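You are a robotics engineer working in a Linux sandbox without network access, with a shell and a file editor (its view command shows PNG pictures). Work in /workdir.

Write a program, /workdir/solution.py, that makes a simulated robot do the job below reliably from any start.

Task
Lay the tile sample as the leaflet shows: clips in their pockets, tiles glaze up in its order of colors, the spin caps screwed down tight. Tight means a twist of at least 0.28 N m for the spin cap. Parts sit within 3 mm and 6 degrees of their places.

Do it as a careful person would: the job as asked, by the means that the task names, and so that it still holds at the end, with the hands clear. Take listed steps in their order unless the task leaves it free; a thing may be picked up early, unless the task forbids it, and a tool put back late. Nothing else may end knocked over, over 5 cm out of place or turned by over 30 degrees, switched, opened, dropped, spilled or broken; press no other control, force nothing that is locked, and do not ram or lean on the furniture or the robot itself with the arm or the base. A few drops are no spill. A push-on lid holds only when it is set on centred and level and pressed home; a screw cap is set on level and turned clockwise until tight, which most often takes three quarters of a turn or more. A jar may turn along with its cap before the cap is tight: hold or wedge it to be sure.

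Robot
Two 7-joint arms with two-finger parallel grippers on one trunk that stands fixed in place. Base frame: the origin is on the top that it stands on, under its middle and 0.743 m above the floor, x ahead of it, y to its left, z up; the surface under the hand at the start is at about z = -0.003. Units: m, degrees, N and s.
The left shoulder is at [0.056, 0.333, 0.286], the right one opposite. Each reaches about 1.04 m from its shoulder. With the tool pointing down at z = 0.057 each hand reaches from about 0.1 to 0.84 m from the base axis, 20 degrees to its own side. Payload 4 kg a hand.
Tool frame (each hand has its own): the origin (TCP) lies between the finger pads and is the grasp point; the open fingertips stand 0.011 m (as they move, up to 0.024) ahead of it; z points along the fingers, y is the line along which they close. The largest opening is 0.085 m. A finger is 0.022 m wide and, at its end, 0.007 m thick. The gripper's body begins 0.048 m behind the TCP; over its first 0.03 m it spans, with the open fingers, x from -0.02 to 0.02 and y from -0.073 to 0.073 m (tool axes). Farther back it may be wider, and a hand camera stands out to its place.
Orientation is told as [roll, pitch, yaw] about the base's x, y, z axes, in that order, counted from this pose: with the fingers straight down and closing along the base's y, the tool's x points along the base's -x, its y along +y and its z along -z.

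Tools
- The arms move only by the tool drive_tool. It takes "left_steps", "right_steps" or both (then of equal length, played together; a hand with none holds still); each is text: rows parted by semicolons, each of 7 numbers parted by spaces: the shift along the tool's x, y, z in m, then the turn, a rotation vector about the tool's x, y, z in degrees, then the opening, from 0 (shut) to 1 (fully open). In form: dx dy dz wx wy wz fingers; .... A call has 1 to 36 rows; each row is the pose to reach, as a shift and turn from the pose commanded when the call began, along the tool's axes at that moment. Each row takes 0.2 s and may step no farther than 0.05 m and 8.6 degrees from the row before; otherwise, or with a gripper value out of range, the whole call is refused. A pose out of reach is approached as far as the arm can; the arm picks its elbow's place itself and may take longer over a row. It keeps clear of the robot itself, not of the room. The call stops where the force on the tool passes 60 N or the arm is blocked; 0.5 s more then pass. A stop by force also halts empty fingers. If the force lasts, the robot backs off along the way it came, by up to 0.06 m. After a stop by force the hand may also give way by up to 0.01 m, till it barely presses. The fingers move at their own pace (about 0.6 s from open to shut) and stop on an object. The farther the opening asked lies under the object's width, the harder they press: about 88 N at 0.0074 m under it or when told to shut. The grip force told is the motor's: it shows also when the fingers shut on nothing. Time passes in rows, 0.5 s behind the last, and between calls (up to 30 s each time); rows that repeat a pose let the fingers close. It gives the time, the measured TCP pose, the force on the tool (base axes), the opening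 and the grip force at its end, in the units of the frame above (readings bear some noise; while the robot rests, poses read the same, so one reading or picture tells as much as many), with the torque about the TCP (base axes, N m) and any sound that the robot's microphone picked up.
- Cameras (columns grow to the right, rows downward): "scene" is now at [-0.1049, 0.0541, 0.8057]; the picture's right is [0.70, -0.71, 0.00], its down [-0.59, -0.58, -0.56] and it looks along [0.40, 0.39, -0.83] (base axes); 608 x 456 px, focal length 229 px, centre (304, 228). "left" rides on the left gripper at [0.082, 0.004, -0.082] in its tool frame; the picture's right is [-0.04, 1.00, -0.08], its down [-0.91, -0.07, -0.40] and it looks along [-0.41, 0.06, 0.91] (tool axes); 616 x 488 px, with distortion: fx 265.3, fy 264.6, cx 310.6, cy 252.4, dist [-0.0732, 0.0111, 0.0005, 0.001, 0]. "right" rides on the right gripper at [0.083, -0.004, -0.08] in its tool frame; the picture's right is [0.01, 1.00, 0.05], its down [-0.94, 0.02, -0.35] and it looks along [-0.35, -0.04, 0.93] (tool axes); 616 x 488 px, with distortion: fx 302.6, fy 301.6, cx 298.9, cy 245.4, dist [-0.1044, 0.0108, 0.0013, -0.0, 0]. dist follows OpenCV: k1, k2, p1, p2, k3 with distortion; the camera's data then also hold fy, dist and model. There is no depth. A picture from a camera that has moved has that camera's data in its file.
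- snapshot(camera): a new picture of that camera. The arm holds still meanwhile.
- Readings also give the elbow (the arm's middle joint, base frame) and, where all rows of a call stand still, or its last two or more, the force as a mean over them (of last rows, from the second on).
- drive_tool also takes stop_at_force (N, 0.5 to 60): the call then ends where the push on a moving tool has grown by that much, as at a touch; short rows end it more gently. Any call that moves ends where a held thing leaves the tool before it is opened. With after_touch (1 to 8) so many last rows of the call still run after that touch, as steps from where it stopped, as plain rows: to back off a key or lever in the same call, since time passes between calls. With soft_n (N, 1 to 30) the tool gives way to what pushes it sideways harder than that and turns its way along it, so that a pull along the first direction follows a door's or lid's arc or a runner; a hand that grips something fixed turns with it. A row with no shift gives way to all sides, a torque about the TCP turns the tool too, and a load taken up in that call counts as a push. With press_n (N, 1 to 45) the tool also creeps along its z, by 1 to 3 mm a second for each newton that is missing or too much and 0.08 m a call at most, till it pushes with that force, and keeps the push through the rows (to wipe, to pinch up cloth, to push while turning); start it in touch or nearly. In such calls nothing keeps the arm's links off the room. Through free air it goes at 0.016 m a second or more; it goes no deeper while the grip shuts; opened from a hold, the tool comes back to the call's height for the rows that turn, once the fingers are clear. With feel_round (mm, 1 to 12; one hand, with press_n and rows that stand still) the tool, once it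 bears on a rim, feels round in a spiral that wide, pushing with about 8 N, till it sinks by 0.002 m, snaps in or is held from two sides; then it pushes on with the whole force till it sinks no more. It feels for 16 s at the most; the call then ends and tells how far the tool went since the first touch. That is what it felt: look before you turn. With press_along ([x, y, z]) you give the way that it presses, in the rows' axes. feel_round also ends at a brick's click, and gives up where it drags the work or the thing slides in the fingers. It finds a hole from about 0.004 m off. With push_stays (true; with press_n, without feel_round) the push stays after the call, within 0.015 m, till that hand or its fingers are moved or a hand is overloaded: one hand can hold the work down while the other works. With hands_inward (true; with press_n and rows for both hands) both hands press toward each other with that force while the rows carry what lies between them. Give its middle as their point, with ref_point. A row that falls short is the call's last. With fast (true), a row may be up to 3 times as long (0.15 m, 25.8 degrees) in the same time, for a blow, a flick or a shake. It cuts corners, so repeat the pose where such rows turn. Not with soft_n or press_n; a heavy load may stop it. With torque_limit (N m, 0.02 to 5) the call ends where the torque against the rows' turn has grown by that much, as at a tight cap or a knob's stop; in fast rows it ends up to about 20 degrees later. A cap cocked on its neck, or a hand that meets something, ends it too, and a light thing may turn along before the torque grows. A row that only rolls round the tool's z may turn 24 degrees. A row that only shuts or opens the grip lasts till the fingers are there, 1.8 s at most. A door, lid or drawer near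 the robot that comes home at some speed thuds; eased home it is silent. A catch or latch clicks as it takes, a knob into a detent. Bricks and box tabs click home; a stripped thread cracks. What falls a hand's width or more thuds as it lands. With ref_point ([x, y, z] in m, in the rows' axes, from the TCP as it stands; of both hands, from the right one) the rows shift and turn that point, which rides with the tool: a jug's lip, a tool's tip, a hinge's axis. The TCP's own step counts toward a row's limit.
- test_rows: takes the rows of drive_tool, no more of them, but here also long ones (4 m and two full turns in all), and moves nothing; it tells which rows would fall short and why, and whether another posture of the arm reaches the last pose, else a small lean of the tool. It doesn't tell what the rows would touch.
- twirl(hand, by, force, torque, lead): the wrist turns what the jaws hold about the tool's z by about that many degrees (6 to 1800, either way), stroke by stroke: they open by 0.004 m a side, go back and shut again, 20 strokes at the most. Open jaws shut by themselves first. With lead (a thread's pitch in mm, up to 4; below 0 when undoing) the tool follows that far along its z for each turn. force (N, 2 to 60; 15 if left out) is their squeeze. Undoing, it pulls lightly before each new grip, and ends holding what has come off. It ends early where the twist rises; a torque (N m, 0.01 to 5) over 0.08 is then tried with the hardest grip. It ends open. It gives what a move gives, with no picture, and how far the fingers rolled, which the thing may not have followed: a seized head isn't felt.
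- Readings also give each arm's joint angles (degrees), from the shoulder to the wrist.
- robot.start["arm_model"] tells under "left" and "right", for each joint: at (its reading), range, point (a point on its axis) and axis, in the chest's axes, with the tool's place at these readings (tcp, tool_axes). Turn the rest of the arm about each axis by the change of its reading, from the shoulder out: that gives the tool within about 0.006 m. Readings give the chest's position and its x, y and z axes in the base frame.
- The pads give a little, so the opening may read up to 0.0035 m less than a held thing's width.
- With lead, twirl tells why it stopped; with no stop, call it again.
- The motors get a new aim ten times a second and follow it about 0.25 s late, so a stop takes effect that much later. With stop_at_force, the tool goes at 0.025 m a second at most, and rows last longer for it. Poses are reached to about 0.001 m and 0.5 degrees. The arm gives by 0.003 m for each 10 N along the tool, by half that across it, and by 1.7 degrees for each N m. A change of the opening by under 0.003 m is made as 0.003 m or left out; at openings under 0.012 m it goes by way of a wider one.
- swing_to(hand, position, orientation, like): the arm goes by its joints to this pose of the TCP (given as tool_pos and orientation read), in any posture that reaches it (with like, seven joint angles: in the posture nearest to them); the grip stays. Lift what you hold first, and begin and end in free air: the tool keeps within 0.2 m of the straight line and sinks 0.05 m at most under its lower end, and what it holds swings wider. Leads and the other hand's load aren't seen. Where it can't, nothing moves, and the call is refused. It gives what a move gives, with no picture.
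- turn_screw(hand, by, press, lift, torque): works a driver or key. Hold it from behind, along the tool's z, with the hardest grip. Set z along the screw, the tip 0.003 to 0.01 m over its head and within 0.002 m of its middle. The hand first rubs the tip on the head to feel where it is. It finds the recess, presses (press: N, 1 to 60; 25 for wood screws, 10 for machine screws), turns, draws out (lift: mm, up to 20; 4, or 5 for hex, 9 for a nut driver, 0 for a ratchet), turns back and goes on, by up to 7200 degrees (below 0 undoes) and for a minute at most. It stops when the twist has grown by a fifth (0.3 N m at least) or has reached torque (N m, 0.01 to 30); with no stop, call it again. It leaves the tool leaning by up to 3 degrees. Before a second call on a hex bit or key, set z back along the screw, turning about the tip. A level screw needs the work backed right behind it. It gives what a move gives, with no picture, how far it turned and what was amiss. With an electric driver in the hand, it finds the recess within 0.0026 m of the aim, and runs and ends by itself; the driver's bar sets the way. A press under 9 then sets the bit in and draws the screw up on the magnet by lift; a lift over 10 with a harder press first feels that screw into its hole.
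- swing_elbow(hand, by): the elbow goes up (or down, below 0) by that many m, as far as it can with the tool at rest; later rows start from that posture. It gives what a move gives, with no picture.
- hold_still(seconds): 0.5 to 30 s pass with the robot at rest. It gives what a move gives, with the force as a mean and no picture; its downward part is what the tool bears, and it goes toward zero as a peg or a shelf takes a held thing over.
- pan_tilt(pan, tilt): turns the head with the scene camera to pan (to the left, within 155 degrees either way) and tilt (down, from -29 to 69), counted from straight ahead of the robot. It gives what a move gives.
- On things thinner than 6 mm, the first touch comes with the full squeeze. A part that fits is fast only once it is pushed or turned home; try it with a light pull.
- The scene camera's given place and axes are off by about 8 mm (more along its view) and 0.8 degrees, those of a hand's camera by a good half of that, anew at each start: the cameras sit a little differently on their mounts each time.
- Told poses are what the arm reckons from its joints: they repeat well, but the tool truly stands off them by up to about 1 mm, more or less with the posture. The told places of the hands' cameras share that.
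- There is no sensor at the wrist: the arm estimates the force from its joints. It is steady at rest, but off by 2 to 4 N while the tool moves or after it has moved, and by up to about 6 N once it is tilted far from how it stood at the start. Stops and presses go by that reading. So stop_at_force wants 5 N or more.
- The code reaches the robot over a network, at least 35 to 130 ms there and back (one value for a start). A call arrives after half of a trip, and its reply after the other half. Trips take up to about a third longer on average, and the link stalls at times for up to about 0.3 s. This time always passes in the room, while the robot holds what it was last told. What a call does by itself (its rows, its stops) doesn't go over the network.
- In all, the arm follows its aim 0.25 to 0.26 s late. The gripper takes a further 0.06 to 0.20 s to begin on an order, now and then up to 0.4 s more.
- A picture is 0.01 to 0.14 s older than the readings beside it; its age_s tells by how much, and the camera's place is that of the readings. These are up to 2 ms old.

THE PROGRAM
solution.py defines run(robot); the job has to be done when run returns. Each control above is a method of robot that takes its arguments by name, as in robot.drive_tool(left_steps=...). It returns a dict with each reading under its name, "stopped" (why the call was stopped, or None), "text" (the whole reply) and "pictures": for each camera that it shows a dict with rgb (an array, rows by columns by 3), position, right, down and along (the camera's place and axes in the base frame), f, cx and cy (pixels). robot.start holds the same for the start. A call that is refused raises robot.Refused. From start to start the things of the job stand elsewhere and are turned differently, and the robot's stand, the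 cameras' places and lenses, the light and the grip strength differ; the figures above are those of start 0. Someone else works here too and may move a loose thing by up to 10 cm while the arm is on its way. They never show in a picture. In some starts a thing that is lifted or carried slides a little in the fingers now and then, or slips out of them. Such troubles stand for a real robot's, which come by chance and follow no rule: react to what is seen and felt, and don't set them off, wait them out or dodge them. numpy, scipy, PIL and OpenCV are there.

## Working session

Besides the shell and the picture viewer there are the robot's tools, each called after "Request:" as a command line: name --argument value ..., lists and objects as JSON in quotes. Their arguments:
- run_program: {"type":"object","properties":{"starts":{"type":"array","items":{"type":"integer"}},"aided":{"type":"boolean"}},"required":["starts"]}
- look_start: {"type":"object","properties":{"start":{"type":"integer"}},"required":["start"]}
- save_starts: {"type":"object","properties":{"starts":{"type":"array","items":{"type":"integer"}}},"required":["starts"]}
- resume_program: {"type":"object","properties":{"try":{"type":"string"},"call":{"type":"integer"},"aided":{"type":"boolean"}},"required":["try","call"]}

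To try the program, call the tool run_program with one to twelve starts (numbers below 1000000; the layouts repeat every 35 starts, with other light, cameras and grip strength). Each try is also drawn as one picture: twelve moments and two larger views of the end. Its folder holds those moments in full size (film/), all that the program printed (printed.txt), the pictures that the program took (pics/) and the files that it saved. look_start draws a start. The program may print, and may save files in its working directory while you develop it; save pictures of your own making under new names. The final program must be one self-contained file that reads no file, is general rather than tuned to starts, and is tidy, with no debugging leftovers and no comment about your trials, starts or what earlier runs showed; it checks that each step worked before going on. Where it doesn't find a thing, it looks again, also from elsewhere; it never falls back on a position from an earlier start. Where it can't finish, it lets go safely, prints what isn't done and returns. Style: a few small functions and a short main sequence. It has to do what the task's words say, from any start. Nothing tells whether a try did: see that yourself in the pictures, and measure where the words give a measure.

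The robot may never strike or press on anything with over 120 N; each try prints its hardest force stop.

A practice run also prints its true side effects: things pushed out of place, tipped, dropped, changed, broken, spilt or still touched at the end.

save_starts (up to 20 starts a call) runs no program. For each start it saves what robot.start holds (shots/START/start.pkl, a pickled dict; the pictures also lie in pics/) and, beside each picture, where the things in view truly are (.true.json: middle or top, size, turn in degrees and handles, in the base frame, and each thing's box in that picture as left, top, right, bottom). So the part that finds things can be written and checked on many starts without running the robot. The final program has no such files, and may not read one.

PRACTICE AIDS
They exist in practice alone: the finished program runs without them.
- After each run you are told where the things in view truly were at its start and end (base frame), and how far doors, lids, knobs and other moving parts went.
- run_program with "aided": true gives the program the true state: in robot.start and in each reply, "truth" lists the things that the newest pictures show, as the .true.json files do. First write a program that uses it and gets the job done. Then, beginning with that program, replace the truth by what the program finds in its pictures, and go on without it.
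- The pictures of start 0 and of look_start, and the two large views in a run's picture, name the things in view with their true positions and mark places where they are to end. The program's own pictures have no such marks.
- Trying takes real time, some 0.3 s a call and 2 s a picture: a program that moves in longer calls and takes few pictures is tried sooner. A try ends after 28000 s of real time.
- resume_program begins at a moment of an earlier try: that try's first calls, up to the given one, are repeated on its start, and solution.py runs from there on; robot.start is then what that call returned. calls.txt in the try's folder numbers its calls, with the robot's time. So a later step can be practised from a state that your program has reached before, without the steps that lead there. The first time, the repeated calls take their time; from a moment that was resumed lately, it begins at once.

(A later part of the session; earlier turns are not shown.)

```bash
cd /workdir && cat src/f_hand.py src/g_bench.py src/z_debug.py; cat mk.sh rs.sh ed.py lg.sh
```

```text
# ---------------------------------------------------------------- the hand

def stance_of(tool):
    """The pose as the arm sees it: the wrist's bearing and distance from the shoulder's axis, the TCP's height,
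    where the camera faces (0 is outward) and the tool's lean. Moves that are straight in these suit the joints."""
    wrist = apply(tool, WRIST) - SHOULDER
    local = turned(-heading(wrist)) @ tool @ DOWN
    lean = unit(np.array([-local[1, 2], local[0, 2], 0])) * tilt_of(local)
    return np.array([heading(wrist), norm(wrist[:2]), tool[2, 3], heading((pose(turn=-lean) @ local)[:, 0]), *lean[:2]])


def tool_at(stance):
    bearing, distance, height, facing, *lean = stance
    tool = pose(SHOULDER, bearing * UP) @ pose((distance, 0, 0), (*lean, 0)) @ turned(facing) @ DOWN @ pose(-WRIST)
    return raised(tool, height - tool[2, 3])


def straight(start, end, step=0.03, turn=8):
    change = inv(start) @ end
    shift, twist = change[:3, 3], turn_of(change)
    count = int(max(norm(shift) / step, norm(twist) / turn)) + 1
    return [start @ pose(shift * share, twist * share) for share in np.linspace(0, 1, count + 1)[1:]]


def sweep(start, end, bulge=0, arch=0):
    """Poses from start to end round the shoulder, bulging outward and arching upward on the way."""
    first, last = stance_of(start), stance_of(end)
    count = int((abs(last - first) / (2.5, 0.02, 0.02, 4.5, 4, 4)).max() + np.hypot(bulge, arch) / 0.015) + 1
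    phases = np.linspace(0, np.pi, count + 1)[1:, None]
    stances = first + (last - first) * np.sin(phases / 2) ** 2 + np.array([0, bulge, arch, 0, 0, 0]) * np.sin(phases)
    stances[:, 1] = np.maximum(stances[:, 1], min(first[1], last[1], 0.265))
    return [tool_at(stance) for stance in stances]


def lookout(point, facing, pitch=0, most_lean=10):
    """A tool pose for a picture, as near to the point as the arm gets with a slight lean."""
    offset = point - SHOULDER
    rise = offset[2] - WRIST[2]
    distance = np.clip(norm(offset[:2]), 0.265, np.sqrt(0.62 ** 2 - rise ** 2))
    lean = np.clip(np.degrees((distance - norm(offset[:2])) / -WRIST[2]), -20, most_lean)
    return tool_at([heading(offset), distance, point[2], facing, 0, lean]) @ pose(turn=(0, pitch, 0))


class Hand:
    """The left hand. `aim` is the pose last commanded, `load` the part held and `hold` its pose in the tool frame."""

    def __init__(self, robot):
        self.robot, self.reply = robot, robot.start
        self.aim, self.opening = self.tool, self.read("width")
        self.mount, self.load, self.hold = np.eye(4), None, np.eye(4)

    def read(self, name):
        return self.reply["left_" + name]

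    @property
    def tool(self):
        turn = Rotation.from_euler("xyz", self.read("orientation"), degrees=True).as_rotvec(degrees=True)
        return pose(self.read("tool_pos"), turn) @ turned(180) @ DOWN

    def rows(self, path):
        changes = inv(self.aim) @ np.array(path)
        opening = np.clip(self.opening / 0.085, 0, 1)
        return ";".join(" ".join(f"{value:.5f}" for value in (*c[:3, 3], *turn_of(c), opening)) for c in changes)

    def reaches(self, path):
        try:
            verdict = self.robot.test_rows(left_steps=self.rows(path[::-(len(path) // 36 + 1)][::-1]))["text"]
            self.why = verdict[verdict.find('('):][:110] #D
            return "fall short" not in verdict
        except self.robot.Refused:
            return False

    def drive(self, poses, step=0.045, turn=8, **options):
        """Move through the poses. Tells whether one of the options ended the move; any other stop is a trouble."""
        path = [row for start, end in zip([self.aim, *poses], poses) for row in straight(start, end, step, turn)]
        for first in range(0, len(path), 36):
            rows = path[first:first + 36]
            self.reply = self.robot.drive_tool(left_steps=self.rows(rows), **options)
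            stopped, short = self.reply["stopped"], "out of reach" in self.reply["text"]
            self.aim = self.tool if stopped or short or "press_n" in options else rows[-1]
            if short or (stopped and 'asked' not in stopped): log('   !', stopped, self.reply['text'][:150] if short else '') #D
            noise(self.reply) #D
            if short or (stopped and not options):
                raise Trouble(stopped or "the arm fell short")
            if stopped:
                return True
        return False

    def settle(self, goal, within=0.0004):
        """Move to the goal and correct until the readings agree with it across the table."""
        self.drive([goal], 0.01)
        for _ in range(6):
            error = inv(self.tool) @ goal
            if abs(self.tool - goal)[:2, 3].max() < within and norm(error[:3, 3]) < 0.001 and norm(turn_of(error)) < 0.5:
                break
            self.drive([self.aim @ pose(0.7 * error[:3, 3], 0.7 * turn_of(error))])
            self.aim = goal

    def feel(self, goal, step=0.001, force=6):
        """Move toward the goal until the hand bears on something, twice at the same spot. Tells whether it did."""
        spot = np.inf
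        while self.drive([goal], step, stop_at_force=force):
            if norm(self.tool[:3, 3] - spot) < 0.003:
                return True
            spot = self.tool[:3, 3]
        return False

    def press(self, force, shift=0 * UP, **options):
        """Press straight down, moving by the shift, until the hand sinks no more. Gives the height at which it ends."""
        for _ in range(6):
            height = self.tool[2, 3]
            path = [pose(shift * share) @ self.aim for share in np.linspace(0, 1, 5 + int(norm(shift) / 0.005))]
            self.drive(path, press_n=force, press_along=list(-self.aim[2, :3]), **options)
            if height - self.tool[2, 3] < 0.0005:
                break
            shift, options = 0 * UP, {}
        return self.tool[2, 3]

    def bringing(self, place):
        """The tool pose that has the load at that place."""
        return place @ inv(self.hold)

    def grip(self, opening):
        self.opening = opening
        self.drive([self.aim])

    def look(self):
        self.reply = self.robot.hold_still(seconds=0.5)
        picture = self.robot.snapshot(camera="left")["pictures"]["left"]
        open('looks.txt', 'a').write(' '.join(map(str, [self.reply['clock'], self.read('width'), *self.tool.ravel(), *self.hold.ravel()])) + '\n') #D
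        return View(picture, self.mount, fingers(self.read("width")).at(self.tool))

    def look_from(self, shift):
        goals = (self.aim @ pose(sign * np.array(shift)) for sign in (1, -1))
        self.drive([next((goal for goal in goals if self.reaches([goal])), self.aim)])
        return self.look()

    def raise_elbow(self):
        self.reply = self.robot.swing_elbow(hand="left", by=0.2)

    def swing(self, side, position, bearing):
        """Bring an arm into its plain posture, elbow up, with the camera to one side, if it finds a way."""
        with contextlib.suppress(self.robot.Refused):
            self.reply = self.robot.swing_to(hand=side, position=list(position), orientation=[0, 0, wrap(bearing + 90)],
                                             like=[-bearing, 5, 0, 90, 0, 85, 90])
            self.aim = self.tool
            return #D
        log('SWING REFUSED', side) #D


# ---------------------------------------------------------------- the work place and ways through it

class Seat:
    """Where a part of that name belongs, and the part once it is there."""

    def __init__(self, name, place):
        self.name, self.place, self.part, self.done = name, place, None, False


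class Bench:
    """What is known of the work place: the board, the seats, the parts and what else stands around."""

    def __init__(self):
        self.board, self.scale, self.neutral, self.extent = np.eye(4), 1, None, None
        self.stand, self.clutter = Shape(), cKDTree(np.zeros((0, 3)))
        self.seats, self.parts, self.tried = [], [], []

    @property
    def table(self):
        return raised(self.board, -BOARD_HEIGHT * self.scale)

    @property
    def laid(self):
        return [seat.part for seat in self.seats if seat.part]

    @property
    def clips(self):
        return solids([part for part in self.laid if part.kind == "clip"])

    @property
    def waiting(self):
        return [seat for seat in self.seats if not seat.done]

    def others(self, part=None):
        return solids([other for other in self.parts if other is not part], self.stand)

    def measure(self, views, part, freedom, shift=np.eye(4)):
        """The part as the views show it near its known place."""
        seen = Part(part.kind, shift @ part.place, self.scale)
        freedom = freedom * (1, 1, 1, 1, 1, part.kind != "cap")
        return measure(views, seen, freedom, self.others(part), self.neutral, (9, 5, 3, 2))

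    def room(self, points, part):
        """How far each point lies from everything but the part, up to 0.1."""
        shape = self.others(part) + BASES + BOARD.scaled(self.scale).at(self.board)
        low, high = points.min(0) - 0.1, points.max(0) + 0.1
        near = Shape(solid for solid in shape.solids if (solid[1].max(0) > low).all() and (solid[1].min(0) < high).all())
        return np.minimum(near.distance(points), self.clutter.query(points, distance_upper_bound=0.1)[0]).clip(max=0.1)

    def slack(self, tool, opening, part=None):
        """The share of the wanted clearance that the hand has; the fingertips need less than its body."""
        local = hand_points(round(opening, 3))
        points = apply(tool, local)
        room = np.minimum(self.room(points, part), points[:, 2] - self.table[2, 3] + 0.003)
        return min(1, (room / np.interp(local[:, 2], (-0.07, -0.02), (0.025, 0.005))).min())


def route(hand, bench, goal, share=1):
    """That share of the lowest way to the goal that keeps the hand and its load clear of things, if there is one."""
    def slack(tool):
        points = apply(tool, hand_points(round(hand.opening, 3))[::3])
        if hand.load:
            points = np.vstack([points, apply(tool @ hand.hold, hand.load.skin)])
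        return min(bench.room(points, hand.load).min(), points[:, 2].min() - bench.table[2, 3])

    for margin in (0.022, 0.008):
        margin = min(margin, 0.8 * slack(hand.aim), 0.8 * max(slack(goal), 0.003)) - 0.001
        for arch, bulge in itertools.product((0, 0.03, 0.06, 0.1, 0.16, 0.24, 0.32), (0, 0.07, -0.07, -0.15)):
            path = sweep(hand.aim, goal, bulge, arch)
            leg = path[:int(share * len(path)) + 1]
            if all(slack(tool) > margin for tool in path) and hand.reaches(leg):
                log('route', len(path), arch, bulge, round(margin, 3), share) if arch > 0.06 or share < 1 or margin < 0.006 else 0 #D
                return leg
    log('NO ROUTE', stance_of(goal) * (1, 1e3, 1e3, 1, 1, 1), getattr(hand, 'why', '')) #D
    return []


def travel(hand, bench, goal):
    """Go to the goal. Where no whole way will do, go half of one, or over the board, and try again from there."""
    hubs = [lookout(bench.board[:3, 3] + 0.15 * UP, facing) for facing in (stance_of(hand.aim)[3], 0, stance_of(goal)[3])]
    for stop, share in [(hand.aim, 1), (goal, 0.5)] + [(hub, 1) for hub in hubs]:
        if stop is not hand.aim:
            hand.drive(route(hand, bench, stop, share))
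            hand.raise_elbow()
        if path := route(hand, bench, goal):
            return hand.drive(path)
    raise Trouble("there is no clear way for the hand")


def tour(hand, bench, frame, stops):
    """Visit the stops that can be reached, each a point in the frame, a facing and a pitch, and look from each."""
    for point, facing, pitch in stops:
        hand.opening = 0.085 if hand.aim[2, 3] > 0.13 else hand.opening
        if path := route(hand, bench, lookout(apply(frame, point), facing, pitch)):
            hand.drive(path)
            yield hand.look()


def release(hand, bench):
    """Open the fingers a little and lift them off, upward or backward, where there is more room."""
    hand.load = None
    hand.grip(max(hand.read("width") + 0.005, 0.013))
    ways = [straight(hand.aim, end, 0.012) for end in (raised(hand.aim, 0.055), hand.aim @ BACK)]
    hand.drive(max(ways, key=lambda way: min(bench.slack(tool, hand.opening) for tool in way[1:])))


def probe(hand, bench, point):
    """Press the shut fingers on the surface at the point. Gives how much higher than the point it is."""
    def hover(facing):
        tool = lookout(point, facing, most_lean=35)
        points = apply(tool, hand_points(0))
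        tips = points[points[:, 2] < points[:, 2].min() + 0.002]
        return pose(point - (*tips[:, :2].mean(0), tips[:, 2].min() - 0.012)) @ tool

    above = max(map(hover, sorted(range(-80, 81, 20), key=abs)), key=lambda tool: bench.slack(raised(tool, -0.006), 0))
    hand.opening = 0
    travel(hand, bench, raised(above, 0.05))
    hand.drive([above], 0.01)
    hand.feel(raised(above, -0.014))
    excess = hand.press(10) - above[2, 3] + 0.012
    log('  probe', round(excess * 1e3, 1), stance_of(above)[3:]) #D
    return excess


# ---------------------------------------------------------------- looking over the work place

SPOTS = [(0.1, 0), (0.1, 0.26), (-0.15, 0.26), (-0.12, 0), (-0.1, -0.24), (0.1, -0.26)]
OVERVIEW = [((*spot, 0.33), -80, 0) for spot in SPOTS] + [((*spot, 0.33), 80, 0) for spot in SPOTS[::-1]]
CLOSE_UPS = [(height * UP, facing, pitch) for height, facing, pitch in (
    (0.2, 80, 0), (0.1, 80, 0), (0.12, 60, 20), (0.14, 80, -20), (0.13, 0, 0), (0.14, -80, -20), (0.12, -60, 20), (0.1, -80, 0))]


def get_ready(robot, hand):
    """Raise both hands and park the right one."""
    rises = {side: np.linspace(0, robot.start[side + "_tool_pos"][2] - 0.4, 9)[1:] for side in ("left", "right")}
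    hand.reply = robot.drive_tool(**{side + "_steps": ";".join(f"0 0 {z:.4f} 0 0 0 1" for z in rises[side]) for side in rises})
    hand.aim = hand.tool
    hand.swing("right", (0.42, -0.33, 0.4), 0)
    hand.swing("right", (0.2, -0.62, 0.4), -64)


def spot_board(robot, hand, bench):
    """Find the board with the scene camera, with the left arm out of the way if need be, and bring that hand over it."""
    pan, tilt = robot.start["head pan, tilt"]
    for bearing, glance in ((-20, 0), (60, 25), (100, -25), (30, 0)):
        score, bench.board, bench.scale = find_board([View(robot.snapshot(camera="scene")["pictures"]["scene"])])
        log('scene', score, bench.board[:3, 3] * 1e3) #D
        if score > 0.55:
            above = lookout(bench.board[:3, 3] + 0.39 * UP, -90)
            return hand.swing("left", above[:3, 3], stance_of(above)[0])
        for step in np.linspace(stance_of(hand.aim)[0], bearing, 3)[1:]:
            hand.swing("left", tool_at([step, 0.35, 0.4, -90, 0, 0])[:3, 3], step)
        robot.pan_tilt(pan=pan + glance, tilt=tilt)
    raise Trouble("the board is not to be seen")


def learn_board(hand, bench, views, height_doubt):
    bench.board, bench.scale, hand.mount, share = calibrate(views, bench.board, bench.scale, hand.mount, height_doubt)
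    log('calibrated', share, d6(bench.board), bench.scale) #D
    if share < 0.7:
        raise Trouble("the board cannot be measured")


def learn_seats(bench, colours):
    """List the seats in the order of the leaflet's steps."""
    def seat(name, spot, height):
        return Seat(name, bench.board @ pose(np.array([*spot, height]) * bench.scale, 90 * UP))

    log(colours) #D
    bench.seats = ([seat("clip", spot, -POCKET_DEPTH) for spot in POCKETS]
                   + [seat(colour + " tile", spot, 0) for colour, spot in zip(colours, SLOTS)]
                   + [seat("cap", spot, TILE_TOP) for spot in POCKETS])


def learn_clutter(bench, clouds):
    """Keep the points that two stops agree on and that belong neither to the table nor to the kit."""
    clouds = [cloud[cloud[:, 2] > bench.table[2, 3] + 0.02] for cloud in clouds]
    points = np.unique(np.round(np.vstack(clouds) / 0.004), axis=0) * 0.004
    votes = sum(cKDTree(cloud).query(points)[0] < 0.008 for cloud in clouds)
    kit = solids(bench.parts, BOARD.scaled(bench.scale).at(bench.board))
    apart = np.minimum(kit.distance(points), kit.distance(points - 0.02 * UP))
    bench.clutter = cKDTree(points[(votes > 1) & (apart > 0.022) & ((bench.stand + BASES).distance(points) > 0.025)])


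def learn_parts(bench, views):
    """Strike off a part that has not stayed in its seat, and find the loose ones."""
    for seat in bench.seats:
        if seat.part and not seat.done and bench.measure(views, seat.part, ANY_WAY / 3).score < 0.5:
            log('STRUCK OFF', seat.name) #D
            seat.part = None
    fixed = solids(bench.laid, bench.stand + BOARD.scaled(bench.scale).at(bench.board))
    wanted = [seat.name for seat in bench.seats if not seat.part]
    bench.parts = bench.laid + find_parts(views, wanted, bench.table, bench.scale, bench.neutral, fixed)
    log('parts', *[p.name[:2] + ' %.2f' % p.score + (' %s' % d6(p.place) if tilt_of(p.place) > 0.5 else '') for p in bench.parts if p not in bench.laid]) #D


def survey(hand, bench):
    """Measure the board, read the leaflet, and find the parts and the things to keep clear of."""
    stereo = [(view, [hand.look_from(shift) for shift in ((0.03, 0, 0), (-0.03, 0.03, 0))])
              for view in tour(hand, bench, bench.board, OVERVIEW)]
    views = [view for view, _ in stereo]
    _, bench.board, bench.scale = find_board(views)
    learn_board(hand, bench, views, 0.01)
    bench.stand, colours = read_leaflet(views, find_sheet(views, bench.board, bench.table[2, 3]))
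    close_ups = list(tour(hand, bench, bench.board, CLOSE_UPS))
    bench.board = raised(bench.board, probe(hand, bench, bench.board[:3, 3]))
    release(hand, bench)
    learn_board(hand, bench, views + close_ups, 0)
    learn_seats(bench, colours)
    around = grid(bench.table, 0.15, 0.3, 0.005)
    mosaic = middle_value([view.colours(around) for view in views])
    bench.neutral = np.nanmedian(mosaic[FRAME.scaled(bench.scale).at(bench.board).distance(around) > 0.01], 0)
    learn_parts(bench, views)
    bench.extent = Delaunay(solids(bench.parts, bench.stand + BASES).corners()[:, :2])
    for view in itertools.chain(*(neighbours for _, neighbours in stereo)):
        view.camera = view.told @ hand.mount
    learn_clutter(bench, [relief(view, neighbours) for view, neighbours in stereo])


import pickle, time, copy
np.set_printoptions(suppress=True, precision=1, linewidth=200)
RESUME = False; T0 = time.time()
def d6(T): return np.r_[T[:3, 3] * 1000, turn_of(T)]
def log(*a): print(*[round(float(x), 4) if isinstance(x, (float, np.floating)) else '[' + ' '.join('%.1f' % v for v in x) + ']' if isinstance(x, np.ndarray) else x for x in a], file=open('log.txt', 'a'))
def noise(r):
    for l in r['text'].split('\n'):
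        if any(w in l for w in ('sound', 'heard', 'thud', 'click', 'crack')): log('   ~', l[:200])
def checkpoint(hand, bench):
    h = copy.copy(hand); h.robot = None; h.reply = {k: v for k, v in hand.reply.items() if k != 'pictures'}
    pickle.dump(freeze((h, bench)), open('cp_%.2f.pkl' % hand.reply['clock'], 'wb'))
def freeze(x, memo=None):
    memo = {} if memo is None else memo
    if type(x).__name__ in ('Hand', 'Bench', 'Part', 'Seat', 'Shape', 'Grip'):
        if id(x) not in memo:
            memo[id(x)] = d = {'@': type(x).__name__}; d.update({k: freeze(v, memo) for k, v in vars(x).items()})
        return memo[id(x)]
    return type(x)(freeze(v, memo) for v in x) if type(x) in (list, tuple) else x
def thaw(x, memo=None):
    memo = {} if memo is None else memo
    if type(x) is dict and '@' in x:
        if id(x) not in memo:
            memo[id(x)] = o = object.__new__(globals()[x['@']]); vars(o).update({k: thaw(v, memo) for k, v in x.items() if k != '@'})
        return memo[id(x)]
    return type(x)(thaw(v, memo) for v in x) if type(x) in (list, tuple) else x
def restore(robot):
    import base64, zlib
    hand, bench = thaw(pickle.loads(zlib.decompress(base64.b64decode(RESUME)))); hand.robot, hand.reply = robot, robot.start
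    return hand, bench

TROUBLES = []
def give_up(hand, trouble):
    log('TROUBLE', str(trouble)[:200], hand.reply['clock']); TROUBLES.append(str(trouble)); return TROUBLES.count(str(trouble)) > 2 and len(set(TROUBLES[-3:])) == 1 or len(TROUBLES) > 7
_run, _attempt = run, attempt
def run(robot):
    global attempt, get_ready, Hand, Bench
    if RESUME:
        hand, bench = restore(robot); H, B = Hand, Bench
        def get_ready(r, h):
            global Hand, Bench
            Hand, Bench = H, B
        Hand, Bench = (lambda r: hand), (lambda: bench)
        def attempt(robot, hand, bench, spread):
            global attempt
            attempt = _attempt; prelude(hand, bench)
            work(hand, bench)
    _run(robot)
def prelude(hand, bench): pass
#!/bin/bash
# mk.sh [checkpoint.pkl] [extra.py]
cd /workdir; cat src/*.py > core.py; cp core.py solution.py
[ -n "$1" ] && python -c "
import base64,zlib;print('RESUME=%r'%base64.b64encode(zlib.compress(open('$1','rb').read())))" >> solution.py
[ -n "$2" ] && cat $2 >> solution.py
python lint.py solution.py
#!/bin/bash
# rs.sh run time [extra]: build for resuming at a checkpoint, print the call number
d=$(ls -d /workdir/runs/$1* | head -1); f=$(ls $d/cp_$2*.pkl | head -1); t=$(basename $f .pkl | cut -c4-); /workdir/mk.sh $f $3
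awk -v t=$t '$2>t-0.5 && $2<t+0.5' $d/calls.txt; basename $d
def sub(f,a,b):
    import glob
    f=glob.glob(f'/workdir/src/{f}*')[0] if len(f)==1 else f
    s=open(f).read(); assert s.count(a)==1,(f,s.count(a),a); open(f,'w').write(s.replace(a,b))
def cut(f,a,z,b):
    "replace from a up to (not including) z"
    import glob
    f=glob.glob(f'/workdir/src/{f}*')[0] if len(f)==1 else f
    s=open(f).read(); assert s.count(a)==1,(f,s.count(a),a); i=s.index(a); j=s.index(z,i+len(a)) if z else len(s); open(f,'w').write(s[:i]+b+s[j:])
#!/bin/bash
sed -e 's/; the commanded pose.*//' -e 's/stopped in row [0-9]* (left hand)://' -e "s/the left tool went since the first touch/went/" /workdir/runs/$1/log.txt | cut -c1-${2:-200}
```

```bash
cd /workdir && cat src/h_plan.py src/e_parts.py
```

```text
# ---------------------------------------------------------------- choosing grips

Plan = collections.namedtuple("Plan", "cost grip goal final")


class Grip:
    """A way to take a part: `hold` is the part's pose in the tool frame."""

    def __init__(self, part, hold, width, cost):
        self.part, self.hold, self.width, self.cost = part, hold, width, cost
        self.opening = width + (0.006 if part.kind == "tile" else 0.013)

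    def tool(self, place):
        return place @ inv(self.hold)

    def stoop(self):
        """How a clip or cap that is held from the side leans as it is set down, to fall the rest of the way upright."""
        lean = tilt_of(self.hold @ DOWN)
        angle = lean - 28 if lean > 47 and self.part.kind != "tile" else 0
        tilted = pose(turn=angle * unit(np.cross(UP, self.hold[2, :3])))
        return raised(tilted, -apply(tilted, self.part.skin)[:, 2].min())


def cheapest(plans, count=None):
    return sorted((plan for plan in plans if plan.cost < np.inf), key=lambda plan: plan.cost)[:count]


def alike_turns(part):
    """The turns about its axis that leave the part as it is."""
    return [turned(yaw) for yaw in range(0, 360, 15 if part.kind == "cap" else 180)]


def pinches(part, place):
    """Where the part can be pinched: frames at the height of the fingertips' lowest corner with y along
    the closing line, each with the part's width there and a cost."""
    if part.kind == "tile":
        return [(pose((x, 0, 0.0055)), 0.05, (x / 0.03) ** 2) for x in np.linspace(-0.04, 0.04, 9)]
    if tilt_of(place) > 150:
        return [(raised(DOWN, 0.012), 0.04 if part.kind == "cap" else 0.032, 0)]
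    sides = [(0, 0.0272, 0)] if part.kind == "cap" else [(0, 0.0025, 0), (90, 0.0125, 3)]
    spots = [(x, 0, 0.007) for x in (-0.011, -0.007, 0.007, 0.011)] if tilt_of(place) > 45 else [(0, 0, 0.01 if part.kind == "cap" else 0.018)]
    return [(turned(yaw) @ pose(spot), width, cost) for yaw, width, cost in sides for spot in spots]


def grips(part, frames, scale):
    for (frame, width, cost), turn, pitch in itertools.product(frames, alike_turns(part), range(-65, 66, 5)):
        rise = 0.011 * (np.cos(np.radians(pitch)) + abs(np.sin(np.radians(pitch))))
        tool = frame @ pose(rise * UP, (0, pitch, 0)) @ DOWN @ pose((0.011 - fingertip(width * scale)) * UP)
        yield Grip(part, inv(turn @ raised(tool, frame[2, 3] * (scale - 1))), width * scale, cost)


def strain(tool):
    """How awkward the pose is for the arm."""
    _, distance, _, facing, *lean = stance_of(tool)
    if not 0.25 < distance < 0.69 or abs(facing) > 165:
        return np.inf
    return (np.interp(distance, (0.25, 0.28, 0.6, 0.69), (1, 0, 0, 2)) + np.interp(abs(facing), (0, 85, 165), (0, 0.1, 7))
            + (norm(lean) / 25) ** 2)


def effort(bench, grip, tools):
    """The cost of having the hand at these poses: strain, nearness to things, and earlier tries at the same spot."""
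    cost = max(strain(tool) for tool in tools)
    if cost == np.inf:
        return cost
    slack = min(bench.slack(tool, grip.opening, grip.part) for tool in tools)
    repeats = sum(abs(tools[0] - tool)[:3, 3].max() < 0.01 and abs(tools[0] - tool).max() < 0.25 for tool in bench.tried)
    return cost + 8 * (1 - slack) ** 2 + 2 * repeats if slack > 0.1 else np.inf


def taking(grip, place):
    """The poses that the hand passes to take the part from that place, from the lowest up."""
    return [grip.tool(place), grip.tool(place) @ pose(-0.03 * UP), grip.tool(place) @ BACK]


def putting(grip, goal, final):
    """The poses that the hand passes to bring the part to the goal, from the lowest up."""
    if final and grip.part.kind == "cap":
        return [grip.tool(raised(goal, z) @ turned(-a)) for z, a in ((0, STROKE), (0, STROKE / 2), (0, 0), (0.06, 0))]
    return [grip.tool(raised(goal if final else goal @ grip.stoop, z)) for z in (0.008 * final, 0.03, 0.06)]


def takes(bench, part, place, frames):
    """The grips at those frames that can take the part from that place, the best first."""
    choices = list(grips(part, frames, bench.scale))
    for grip in choices:
        grip.cost += effort(bench, grip, taking(grip, place))
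    return cheapest(choices)


def plans_to_seat(bench, seat, choices):
    known = {}
    for grip in choices:
        for goal in seat.place @ np.array(alike_turns(grip.part)):
            key = np.int32(np.round(grip.tool(goal) * 1000)).tobytes()
            if key not in known:
                known[key] = effort(bench, grip, putting(grip, goal, True))
            yield Plan(grip.cost + 1.5 * known[key], grip, goal, True)


def plans_at_seat(bench, seat, part):
    return cheapest(plans_to_seat(bench, seat, grips(part, pinches(part, seat.place), bench.scale)))


def free_spots(bench, part):
    """A few clear places on the table among the kit, handy for the arm and near the part."""
    points = grid(bench.table, 0.3, 0.4, 0.02).reshape(-1, 3)
    points = points[bench.extent.find_simplex(points[:, :2]) >= 0]
    room = np.min([bench.room(points + z * UP, part) for z in (0.005, 0.04, 0.1, 0.16)], 0)
    distance = norm((points - SHOULDER)[:, :2], axis=1)
    cost = np.interp(distance, (0.1, 0.3, 0.55, 0.8), (3, 0, 0, 3)) + norm(points - part.place[:3, 3], axis=1) - 30 * room
    spots = []
    for point in points[cost.argsort()]:
        if len(spots) < 6 and all(norm(point - spot) > 0.06 for spot in spots):
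            spots.append(point)
    return spots


def plans_to_table(bench, part, choices):
    for spot, yaw in itertools.product(free_spots(bench, part), range(0, 360, 20)):
        goal = pose(spot, yaw * UP)
        room = bench.room(apply(goal, part.skin), part).min()
        for grip in choices if room > 0.008 else ():
            cost = effort(bench, grip, putting(grip, goal, False)) + 0.02 / room + norm(spot - part.place[:3, 3])
            yield Plan(grip.cost + cost, grip, goal, False)


def plans_by_way_of_table(bench, seat, part, choices):
    """Ways to set the part down where a grip that suits the seat can take it; the cost covers both moves."""
    onward = plans_at_seat(bench, seat, part)[:1 if part.kind == "cap" else 6]
    for plan in cheapest(plans_to_table(bench, part, choices), 80):
        costs = [later.cost + effort(bench, later.grip, taking(later.grip, plan.goal @ turn)[:1])
                 for later in onward for turn in alike_turns(part)[::2]]
        yield plan._replace(cost=plan.cost + min(costs, default=np.inf) + 2)


def corner(tile, goal):
    """Where a tile that is drawn lengthwise and then sideways to the goal changes its direction."""
    return tile.place @ pose((inv(tile.place) @ goal)[:3, 3] * (1, 0, 0))


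def plans_to_drag(bench, tile):
    """Ways to draw a tile that cannot be pinched where it lies into the open, under the fingertips."""
    touches = takes(bench, tile, tile.place, [(pose(TILE_TOP * UP, yaw * UP), 0, 0) for yaw in range(0, 180, 20)])
    least = min(0.002, bench.room(apply(tile.place, tile.skin), tile).min() - 0.003)
    for along, across in itertools.product(np.linspace(-0.2, 0.2, 9), np.linspace(-0.08, 0.08, 5)):
        goal = tile.place @ pose((along, across, 0))
        way = straight(tile.place, corner(tile, goal)) + straight(corner(tile, goal), goal)
        if bench.extent.find_simplex(goal[:2, 3]) >= 0 and all(bench.room(apply(p, tile.skin), tile).min() > least for p in way):
            for later, grip in itertools.product(takes(bench, tile, goal, pinches(tile, goal)[1::3])[:1], touches[:24:3]):
                cost = effort(bench, grip, [grip.tool(place) for place in way]) + len(way) / 4
                yield Plan(later.cost + grip.cost + cost, grip, goal, False)


def plans(bench, seat):
    """Ways to get a part to the seat, the best first."""
    loose = [part for part in bench.parts if part.name == seat.name and part not in bench.laid]
    in_the_way = [part for part in loose if norm((part.place - seat.place)[:2, 3]) < 0.06]
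    options = {part: takes(bench, part, part.place, pinches(part, part.place)) for part in in_the_way or loose}
    found = list(plans_to_seat(bench, seat, itertools.chain(*options.values())))
    for part, choices in options.items():
        if part.kind == "tile" and all(grip.cost > 9 for grip in choices):
            found += plans_to_drag(bench, part)
        if choices and all(plan.cost > choices[0].cost + 3 for plan in found):
            found += plans_by_way_of_table(bench, seat, part, choices[:3])
    return cheapest(found)


def choose(hand, plans, what):
    """The first of the plans whose poses the arm reaches."""
    hand.raise_elbow()
    skipped = [] #D
    for plan in plans[:60]:
        legs = [putting(plan.grip, plan.goal, plan.final)]
        legs += [taking(plan.grip, plan.grip.part.place)] if what == "fetch" else []
        if all(hand.reaches(sweep(hand.aim, leg[-1], 0, 0.1) + leg[::-1]) for leg in legs):
            log('PLAN', what, plan.grip.part.name, 'final' if plan.final else 'STAGE', round(plan.grip.cost, 1), round(plan.cost, 1), 'w', plan.grip.width, 'pitch', round(np.degrees(np.arcsin(-plan.grip.hold[0, 2]))), *[stance_of(leg[0]) * (1, 1e3, 1e3, 1, 1, 1) for leg in legs[::-1]], hand.reply['clock'], 'real', round(time.time() - T0)) #D
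            log('  unreachable', *skipped[:1], len(skipped)) if skipped else 0 #D
            return plan
        skipped.append(hand.why) #D
    raise Trouble(f"there is no way to {what} the part")


# ---------------------------------------------------------------- finding the parts

ON_LEVEL = np.array([0.003, 0.003, 0.0001, 0.01, 0.01, 8])
ANY_WAY = np.array([0.003, 0.003, 0.003, 5, 5, 5])


class Part:
    """A clip, tile or cap. Its pose has its origin in the middle of its underside."""

    def __init__(self, kind, place, scale):
        self.kind, self.name, self.place, self.shape, self.score = kind, kind, place, SHAPES[kind].scaled(scale), 0
        self.skin = np.vstack([self.shape.edges[:, 0], self.shape.edges[:, 0] * (1, 1, 0)])

    @property
    def solid(self):
        return self.shape.at(self.place)


def solids(parts, start=Shape()):
    return sum((part.solid for part in parts), start)


def consensus(values):
    """The mean over the views, held down where few of them show the point."""
    return np.nansum(values, 0) / np.maximum(np.isfinite(values).sum(0), 3)


def coloured(view, kind, neutral):
    hue, saturation, value = cv2.split(cv2.cvtColor(np.float32(view.rgb / neutral), cv2.COLOR_RGB2HSV))
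    return np.float32((abs(wrap(hue - HUES[kind][0])) < HUES[kind][1]) & (saturation > 0.48) & (value > 0.3))


def measure(views, part, freedom, others, neutral, reaches=(5, 3, 2, 2)):
    """Fit the part to the views, and score it by how well its outline and its colour agree with them."""
    part.place, share = fit(views, part.shape, part.place, freedom, others, reaches)
    if part.kind == "tile":
        face = [view.colours(grid(part.place @ pose(0.009 * UP), 0.06, 0.01, 0.01)) for view in views]
        distances = unlikeness(middle_value(np.reshape(face, (-1, 3)), 0.4) / neutral)
        part.name, part.score = list(GLAZES)[distances.argmin()] + " tile", share - max(distances.min() - 0.2, 0)
        return part
    sides = [np.zeros((1, 2))]
    for view in views:
        _, pixels, normals = outline(view, part.shape.without_lines(), part.place, others)
        if len(pixels):
            sides.append(view.sample(pixels[:, None] + normals[:, None] * [[-1.5], [3]], coloured(view, part.kind, neutral)))
    part.score = (share + np.vstack(sides).mean(0) @ (1, -1)) / 2
    return part


def tile_guesses(views, level, scale):
    """Poses on that level where the pictures show four edges that make a tile."""
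    step = 0.0025
    points = grid(raised(level, 0.009 * scale), 0.45, 0.55, step)
    slopes = (np.gradient(np.log(view.colours(points) + 20), axis=(0, 1)) for view in views)
    field = consensus([np.dstack([(dx ** 2 - dy ** 2).sum(-1), (2 * dx * dy).sum(-1)])
                       / ((dx ** 2 + dy ** 2).sum(-1, keepdims=True) + 0.003) for dx, dy in slopes])
    scores = []
    for yaw in range(0, 180, 3):
        spots, along, _, _ = np.moveaxis(SHAPES["tile"].scaled(scale).at(turned(yaw)).edges, 1, 0)
        x, y, _ = np.cross(along, UP).T
        kernel = np.zeros((75, 75, 2))
        np.add.at(kernel, tuple(np.int32(spots[:, :2] / step + 37.5).T), np.column_stack([x * x - y * y, 2 * x * y]))
        scores.append(sum(cv2.filter2D(np.float32(field[..., k]), -1, kernel[..., k]) for k in (0, 1)) / len(spots))
    best, yaws = np.max(scores, 0), 3 * np.argmax(scores, 0) + heading(level[:, 0])
    peaks = (best == ndimage.maximum_filter(best, 21)) & (best > 0.4)
    return [pose(point - 0.009 * scale * UP, yaw * UP) for point, yaw in zip(points[peaks], yaws[peaks])]


def lumps(views, masks, level, known):
    """Clumps of points in space that most views show in the masks."""
    space = np.array([grid(raised(level, z), 0.45, 0.55, 0.003) for z in np.arange(0.002, 0.06, 0.004)])
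    solid = np.array([consensus([view.colours(layer, mask) for view, mask in zip(views, masks)]) for layer in space]) > 0.6
    solid[solid] = known.distance(space[solid]) > 0.003
    labels, count = ndimage.label(ndimage.binary_dilation(solid.any(0)))
    clumps = [space[solid & (labels == label)] for label in range(1, count + 1)]
    return [clump for clump in clumps if 6 < len(clump) < 2500]


def best_overlap(views, masks, shape, middle, tilt):
    """The pose with that tilt, near the middle, in which the shape lies best within the masks."""
    inside = np.vstack([np.linspace(corners, corners.mean(0), 6)[1:4].reshape(-1, 3) for _, corners in shape.solids])
    places = [pose(middle + shift, yaw * UP) @ pose(turn=tilt) @ pose(-height * UP) for yaw in range(0, 360, 12)
              for height in (0.003, 0.007, 0.011, 0.016, 0.022, 0.03)
              for shift in grid(np.eye(4), 0.003, 0.003, 0.003).reshape(-1, 3)]
    spots = np.array([apply(place, inside) for place in places])
    soft = [view.colours(spots, cv2.blur(mask, (5, 5))) for view, mask in zip(views, masks)]
    return places[consensus(soft).mean(1).argmax()]


def candidates(views, kind, level, scale, neutral, known):
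    """Measured guesses for parts of a kind. Those that do not stand flat on the table need a better fit."""
    def tried(place, freedom, doubt):
        part = measure(views, Part(kind, place, scale), freedom, known, neutral)
        part.score -= doubt
        return part

    if kind == "tile":
        yield from (tried(place, ON_LEVEL, 0) for place in tile_guesses(views, level, scale))
        for height in (0.007, BOARD_HEIGHT, 0.023):
            yield from (tried(place, ANY_WAY, 0.15) for place in tile_guesses(views, raised(level, height * scale), scale))
        return
    masks = [coloured(view, kind, neutral) for view in views]
    for lump in lumps(views, masks, level, known):
        place = best_overlap(views, masks, SHAPES[kind].scaled(scale), lump.mean(0), (0, 0, 0))
        places = [place @ turned(yaw) for yaw in (range(0, 180, 30) if kind == "clip" else [0])]
        standing = [tried(raised(place, level[2, 3] - place[2, 3]), ON_LEVEL, 0) for place in places]
        yield from standing
        if max(part.score for part in standing) < 0.85:
            for tilt in ((108, 0, 0), (0, 108, 0) if kind == "clip" else (180, 0, 0)):
                places.append(best_overlap(views, masks, SHAPES[kind].scaled(scale), lump.mean(0), tilt))
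            yield from (tried(place, ANY_WAY, 0.1) for place in places)


def find_parts(views, wanted, level, scale, neutral, fixed):
    """Those of the wanted tiles, clips and caps that the views show."""
    parts = []
    for kind in (kind for kind in ("tile", "clip", "cap") if any(kind in name for name in wanted)):
        for part in sorted(candidates(views, kind, level, scale, neutral, solids(parts, fixed)), key=lambda p: -p.score):
            core = 0.6 * part.solid.edges[:, 0] + 0.4 * part.solid.corners().mean(0)
            alike = [other for other in parts if other.kind == kind]
            apart = fixed.distance(core).min() > 0 and solids(alike).distance(core).min() > 0.003 * (kind != "tile")
            if part.score > 0.6 and apart and [other.name for other in alike].count(part.name) < wanted.count(part.name):
                parts.append(part)
    return parts


def relief(view, neighbours):
    """Points in space on the edges that the view shows, by stereo with views from close beside it."""
    pixels = np.dstack(np.meshgrid(*(np.arange(0, size, 2) for size in view.rgb.shape[1::-1])))
    rays = view.rays(pixels)
    depths = 1 / np.linspace(1.3, 11, 90)

    def detail(source, depth):
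        grey = np.log(source.colours(view.eye + depth * rays).sum(-1) + 60)
        return grey - cv2.GaussianBlur(grey, (5, 5), 2)

    own = detail(view, 1)
    costs = [sum(abs(detail(other, depth) - own) for other in neighbours) for depth in depths]
    costs = np.nan_to_num([cv2.GaussianBlur(cost, (7, 7), 2) for cost in costs], nan=9)
    best, least = costs.argmin(0), costs.min(0)
    rival = np.where(abs(np.arange(len(depths))[:, None, None] - best) > 4, costs, 9).min(0)
    sure = (least + 0.01 < 0.6 * rival) & (least + 0.01 < 1.3 * cv2.GaussianBlur(abs(own), (7, 7), 2))
    points = (view.eye + depths[best, None] * rays)[sure]
    return points[cKDTree(points).query_ball_point(points, 0.01, return_length=True) > 10]
```

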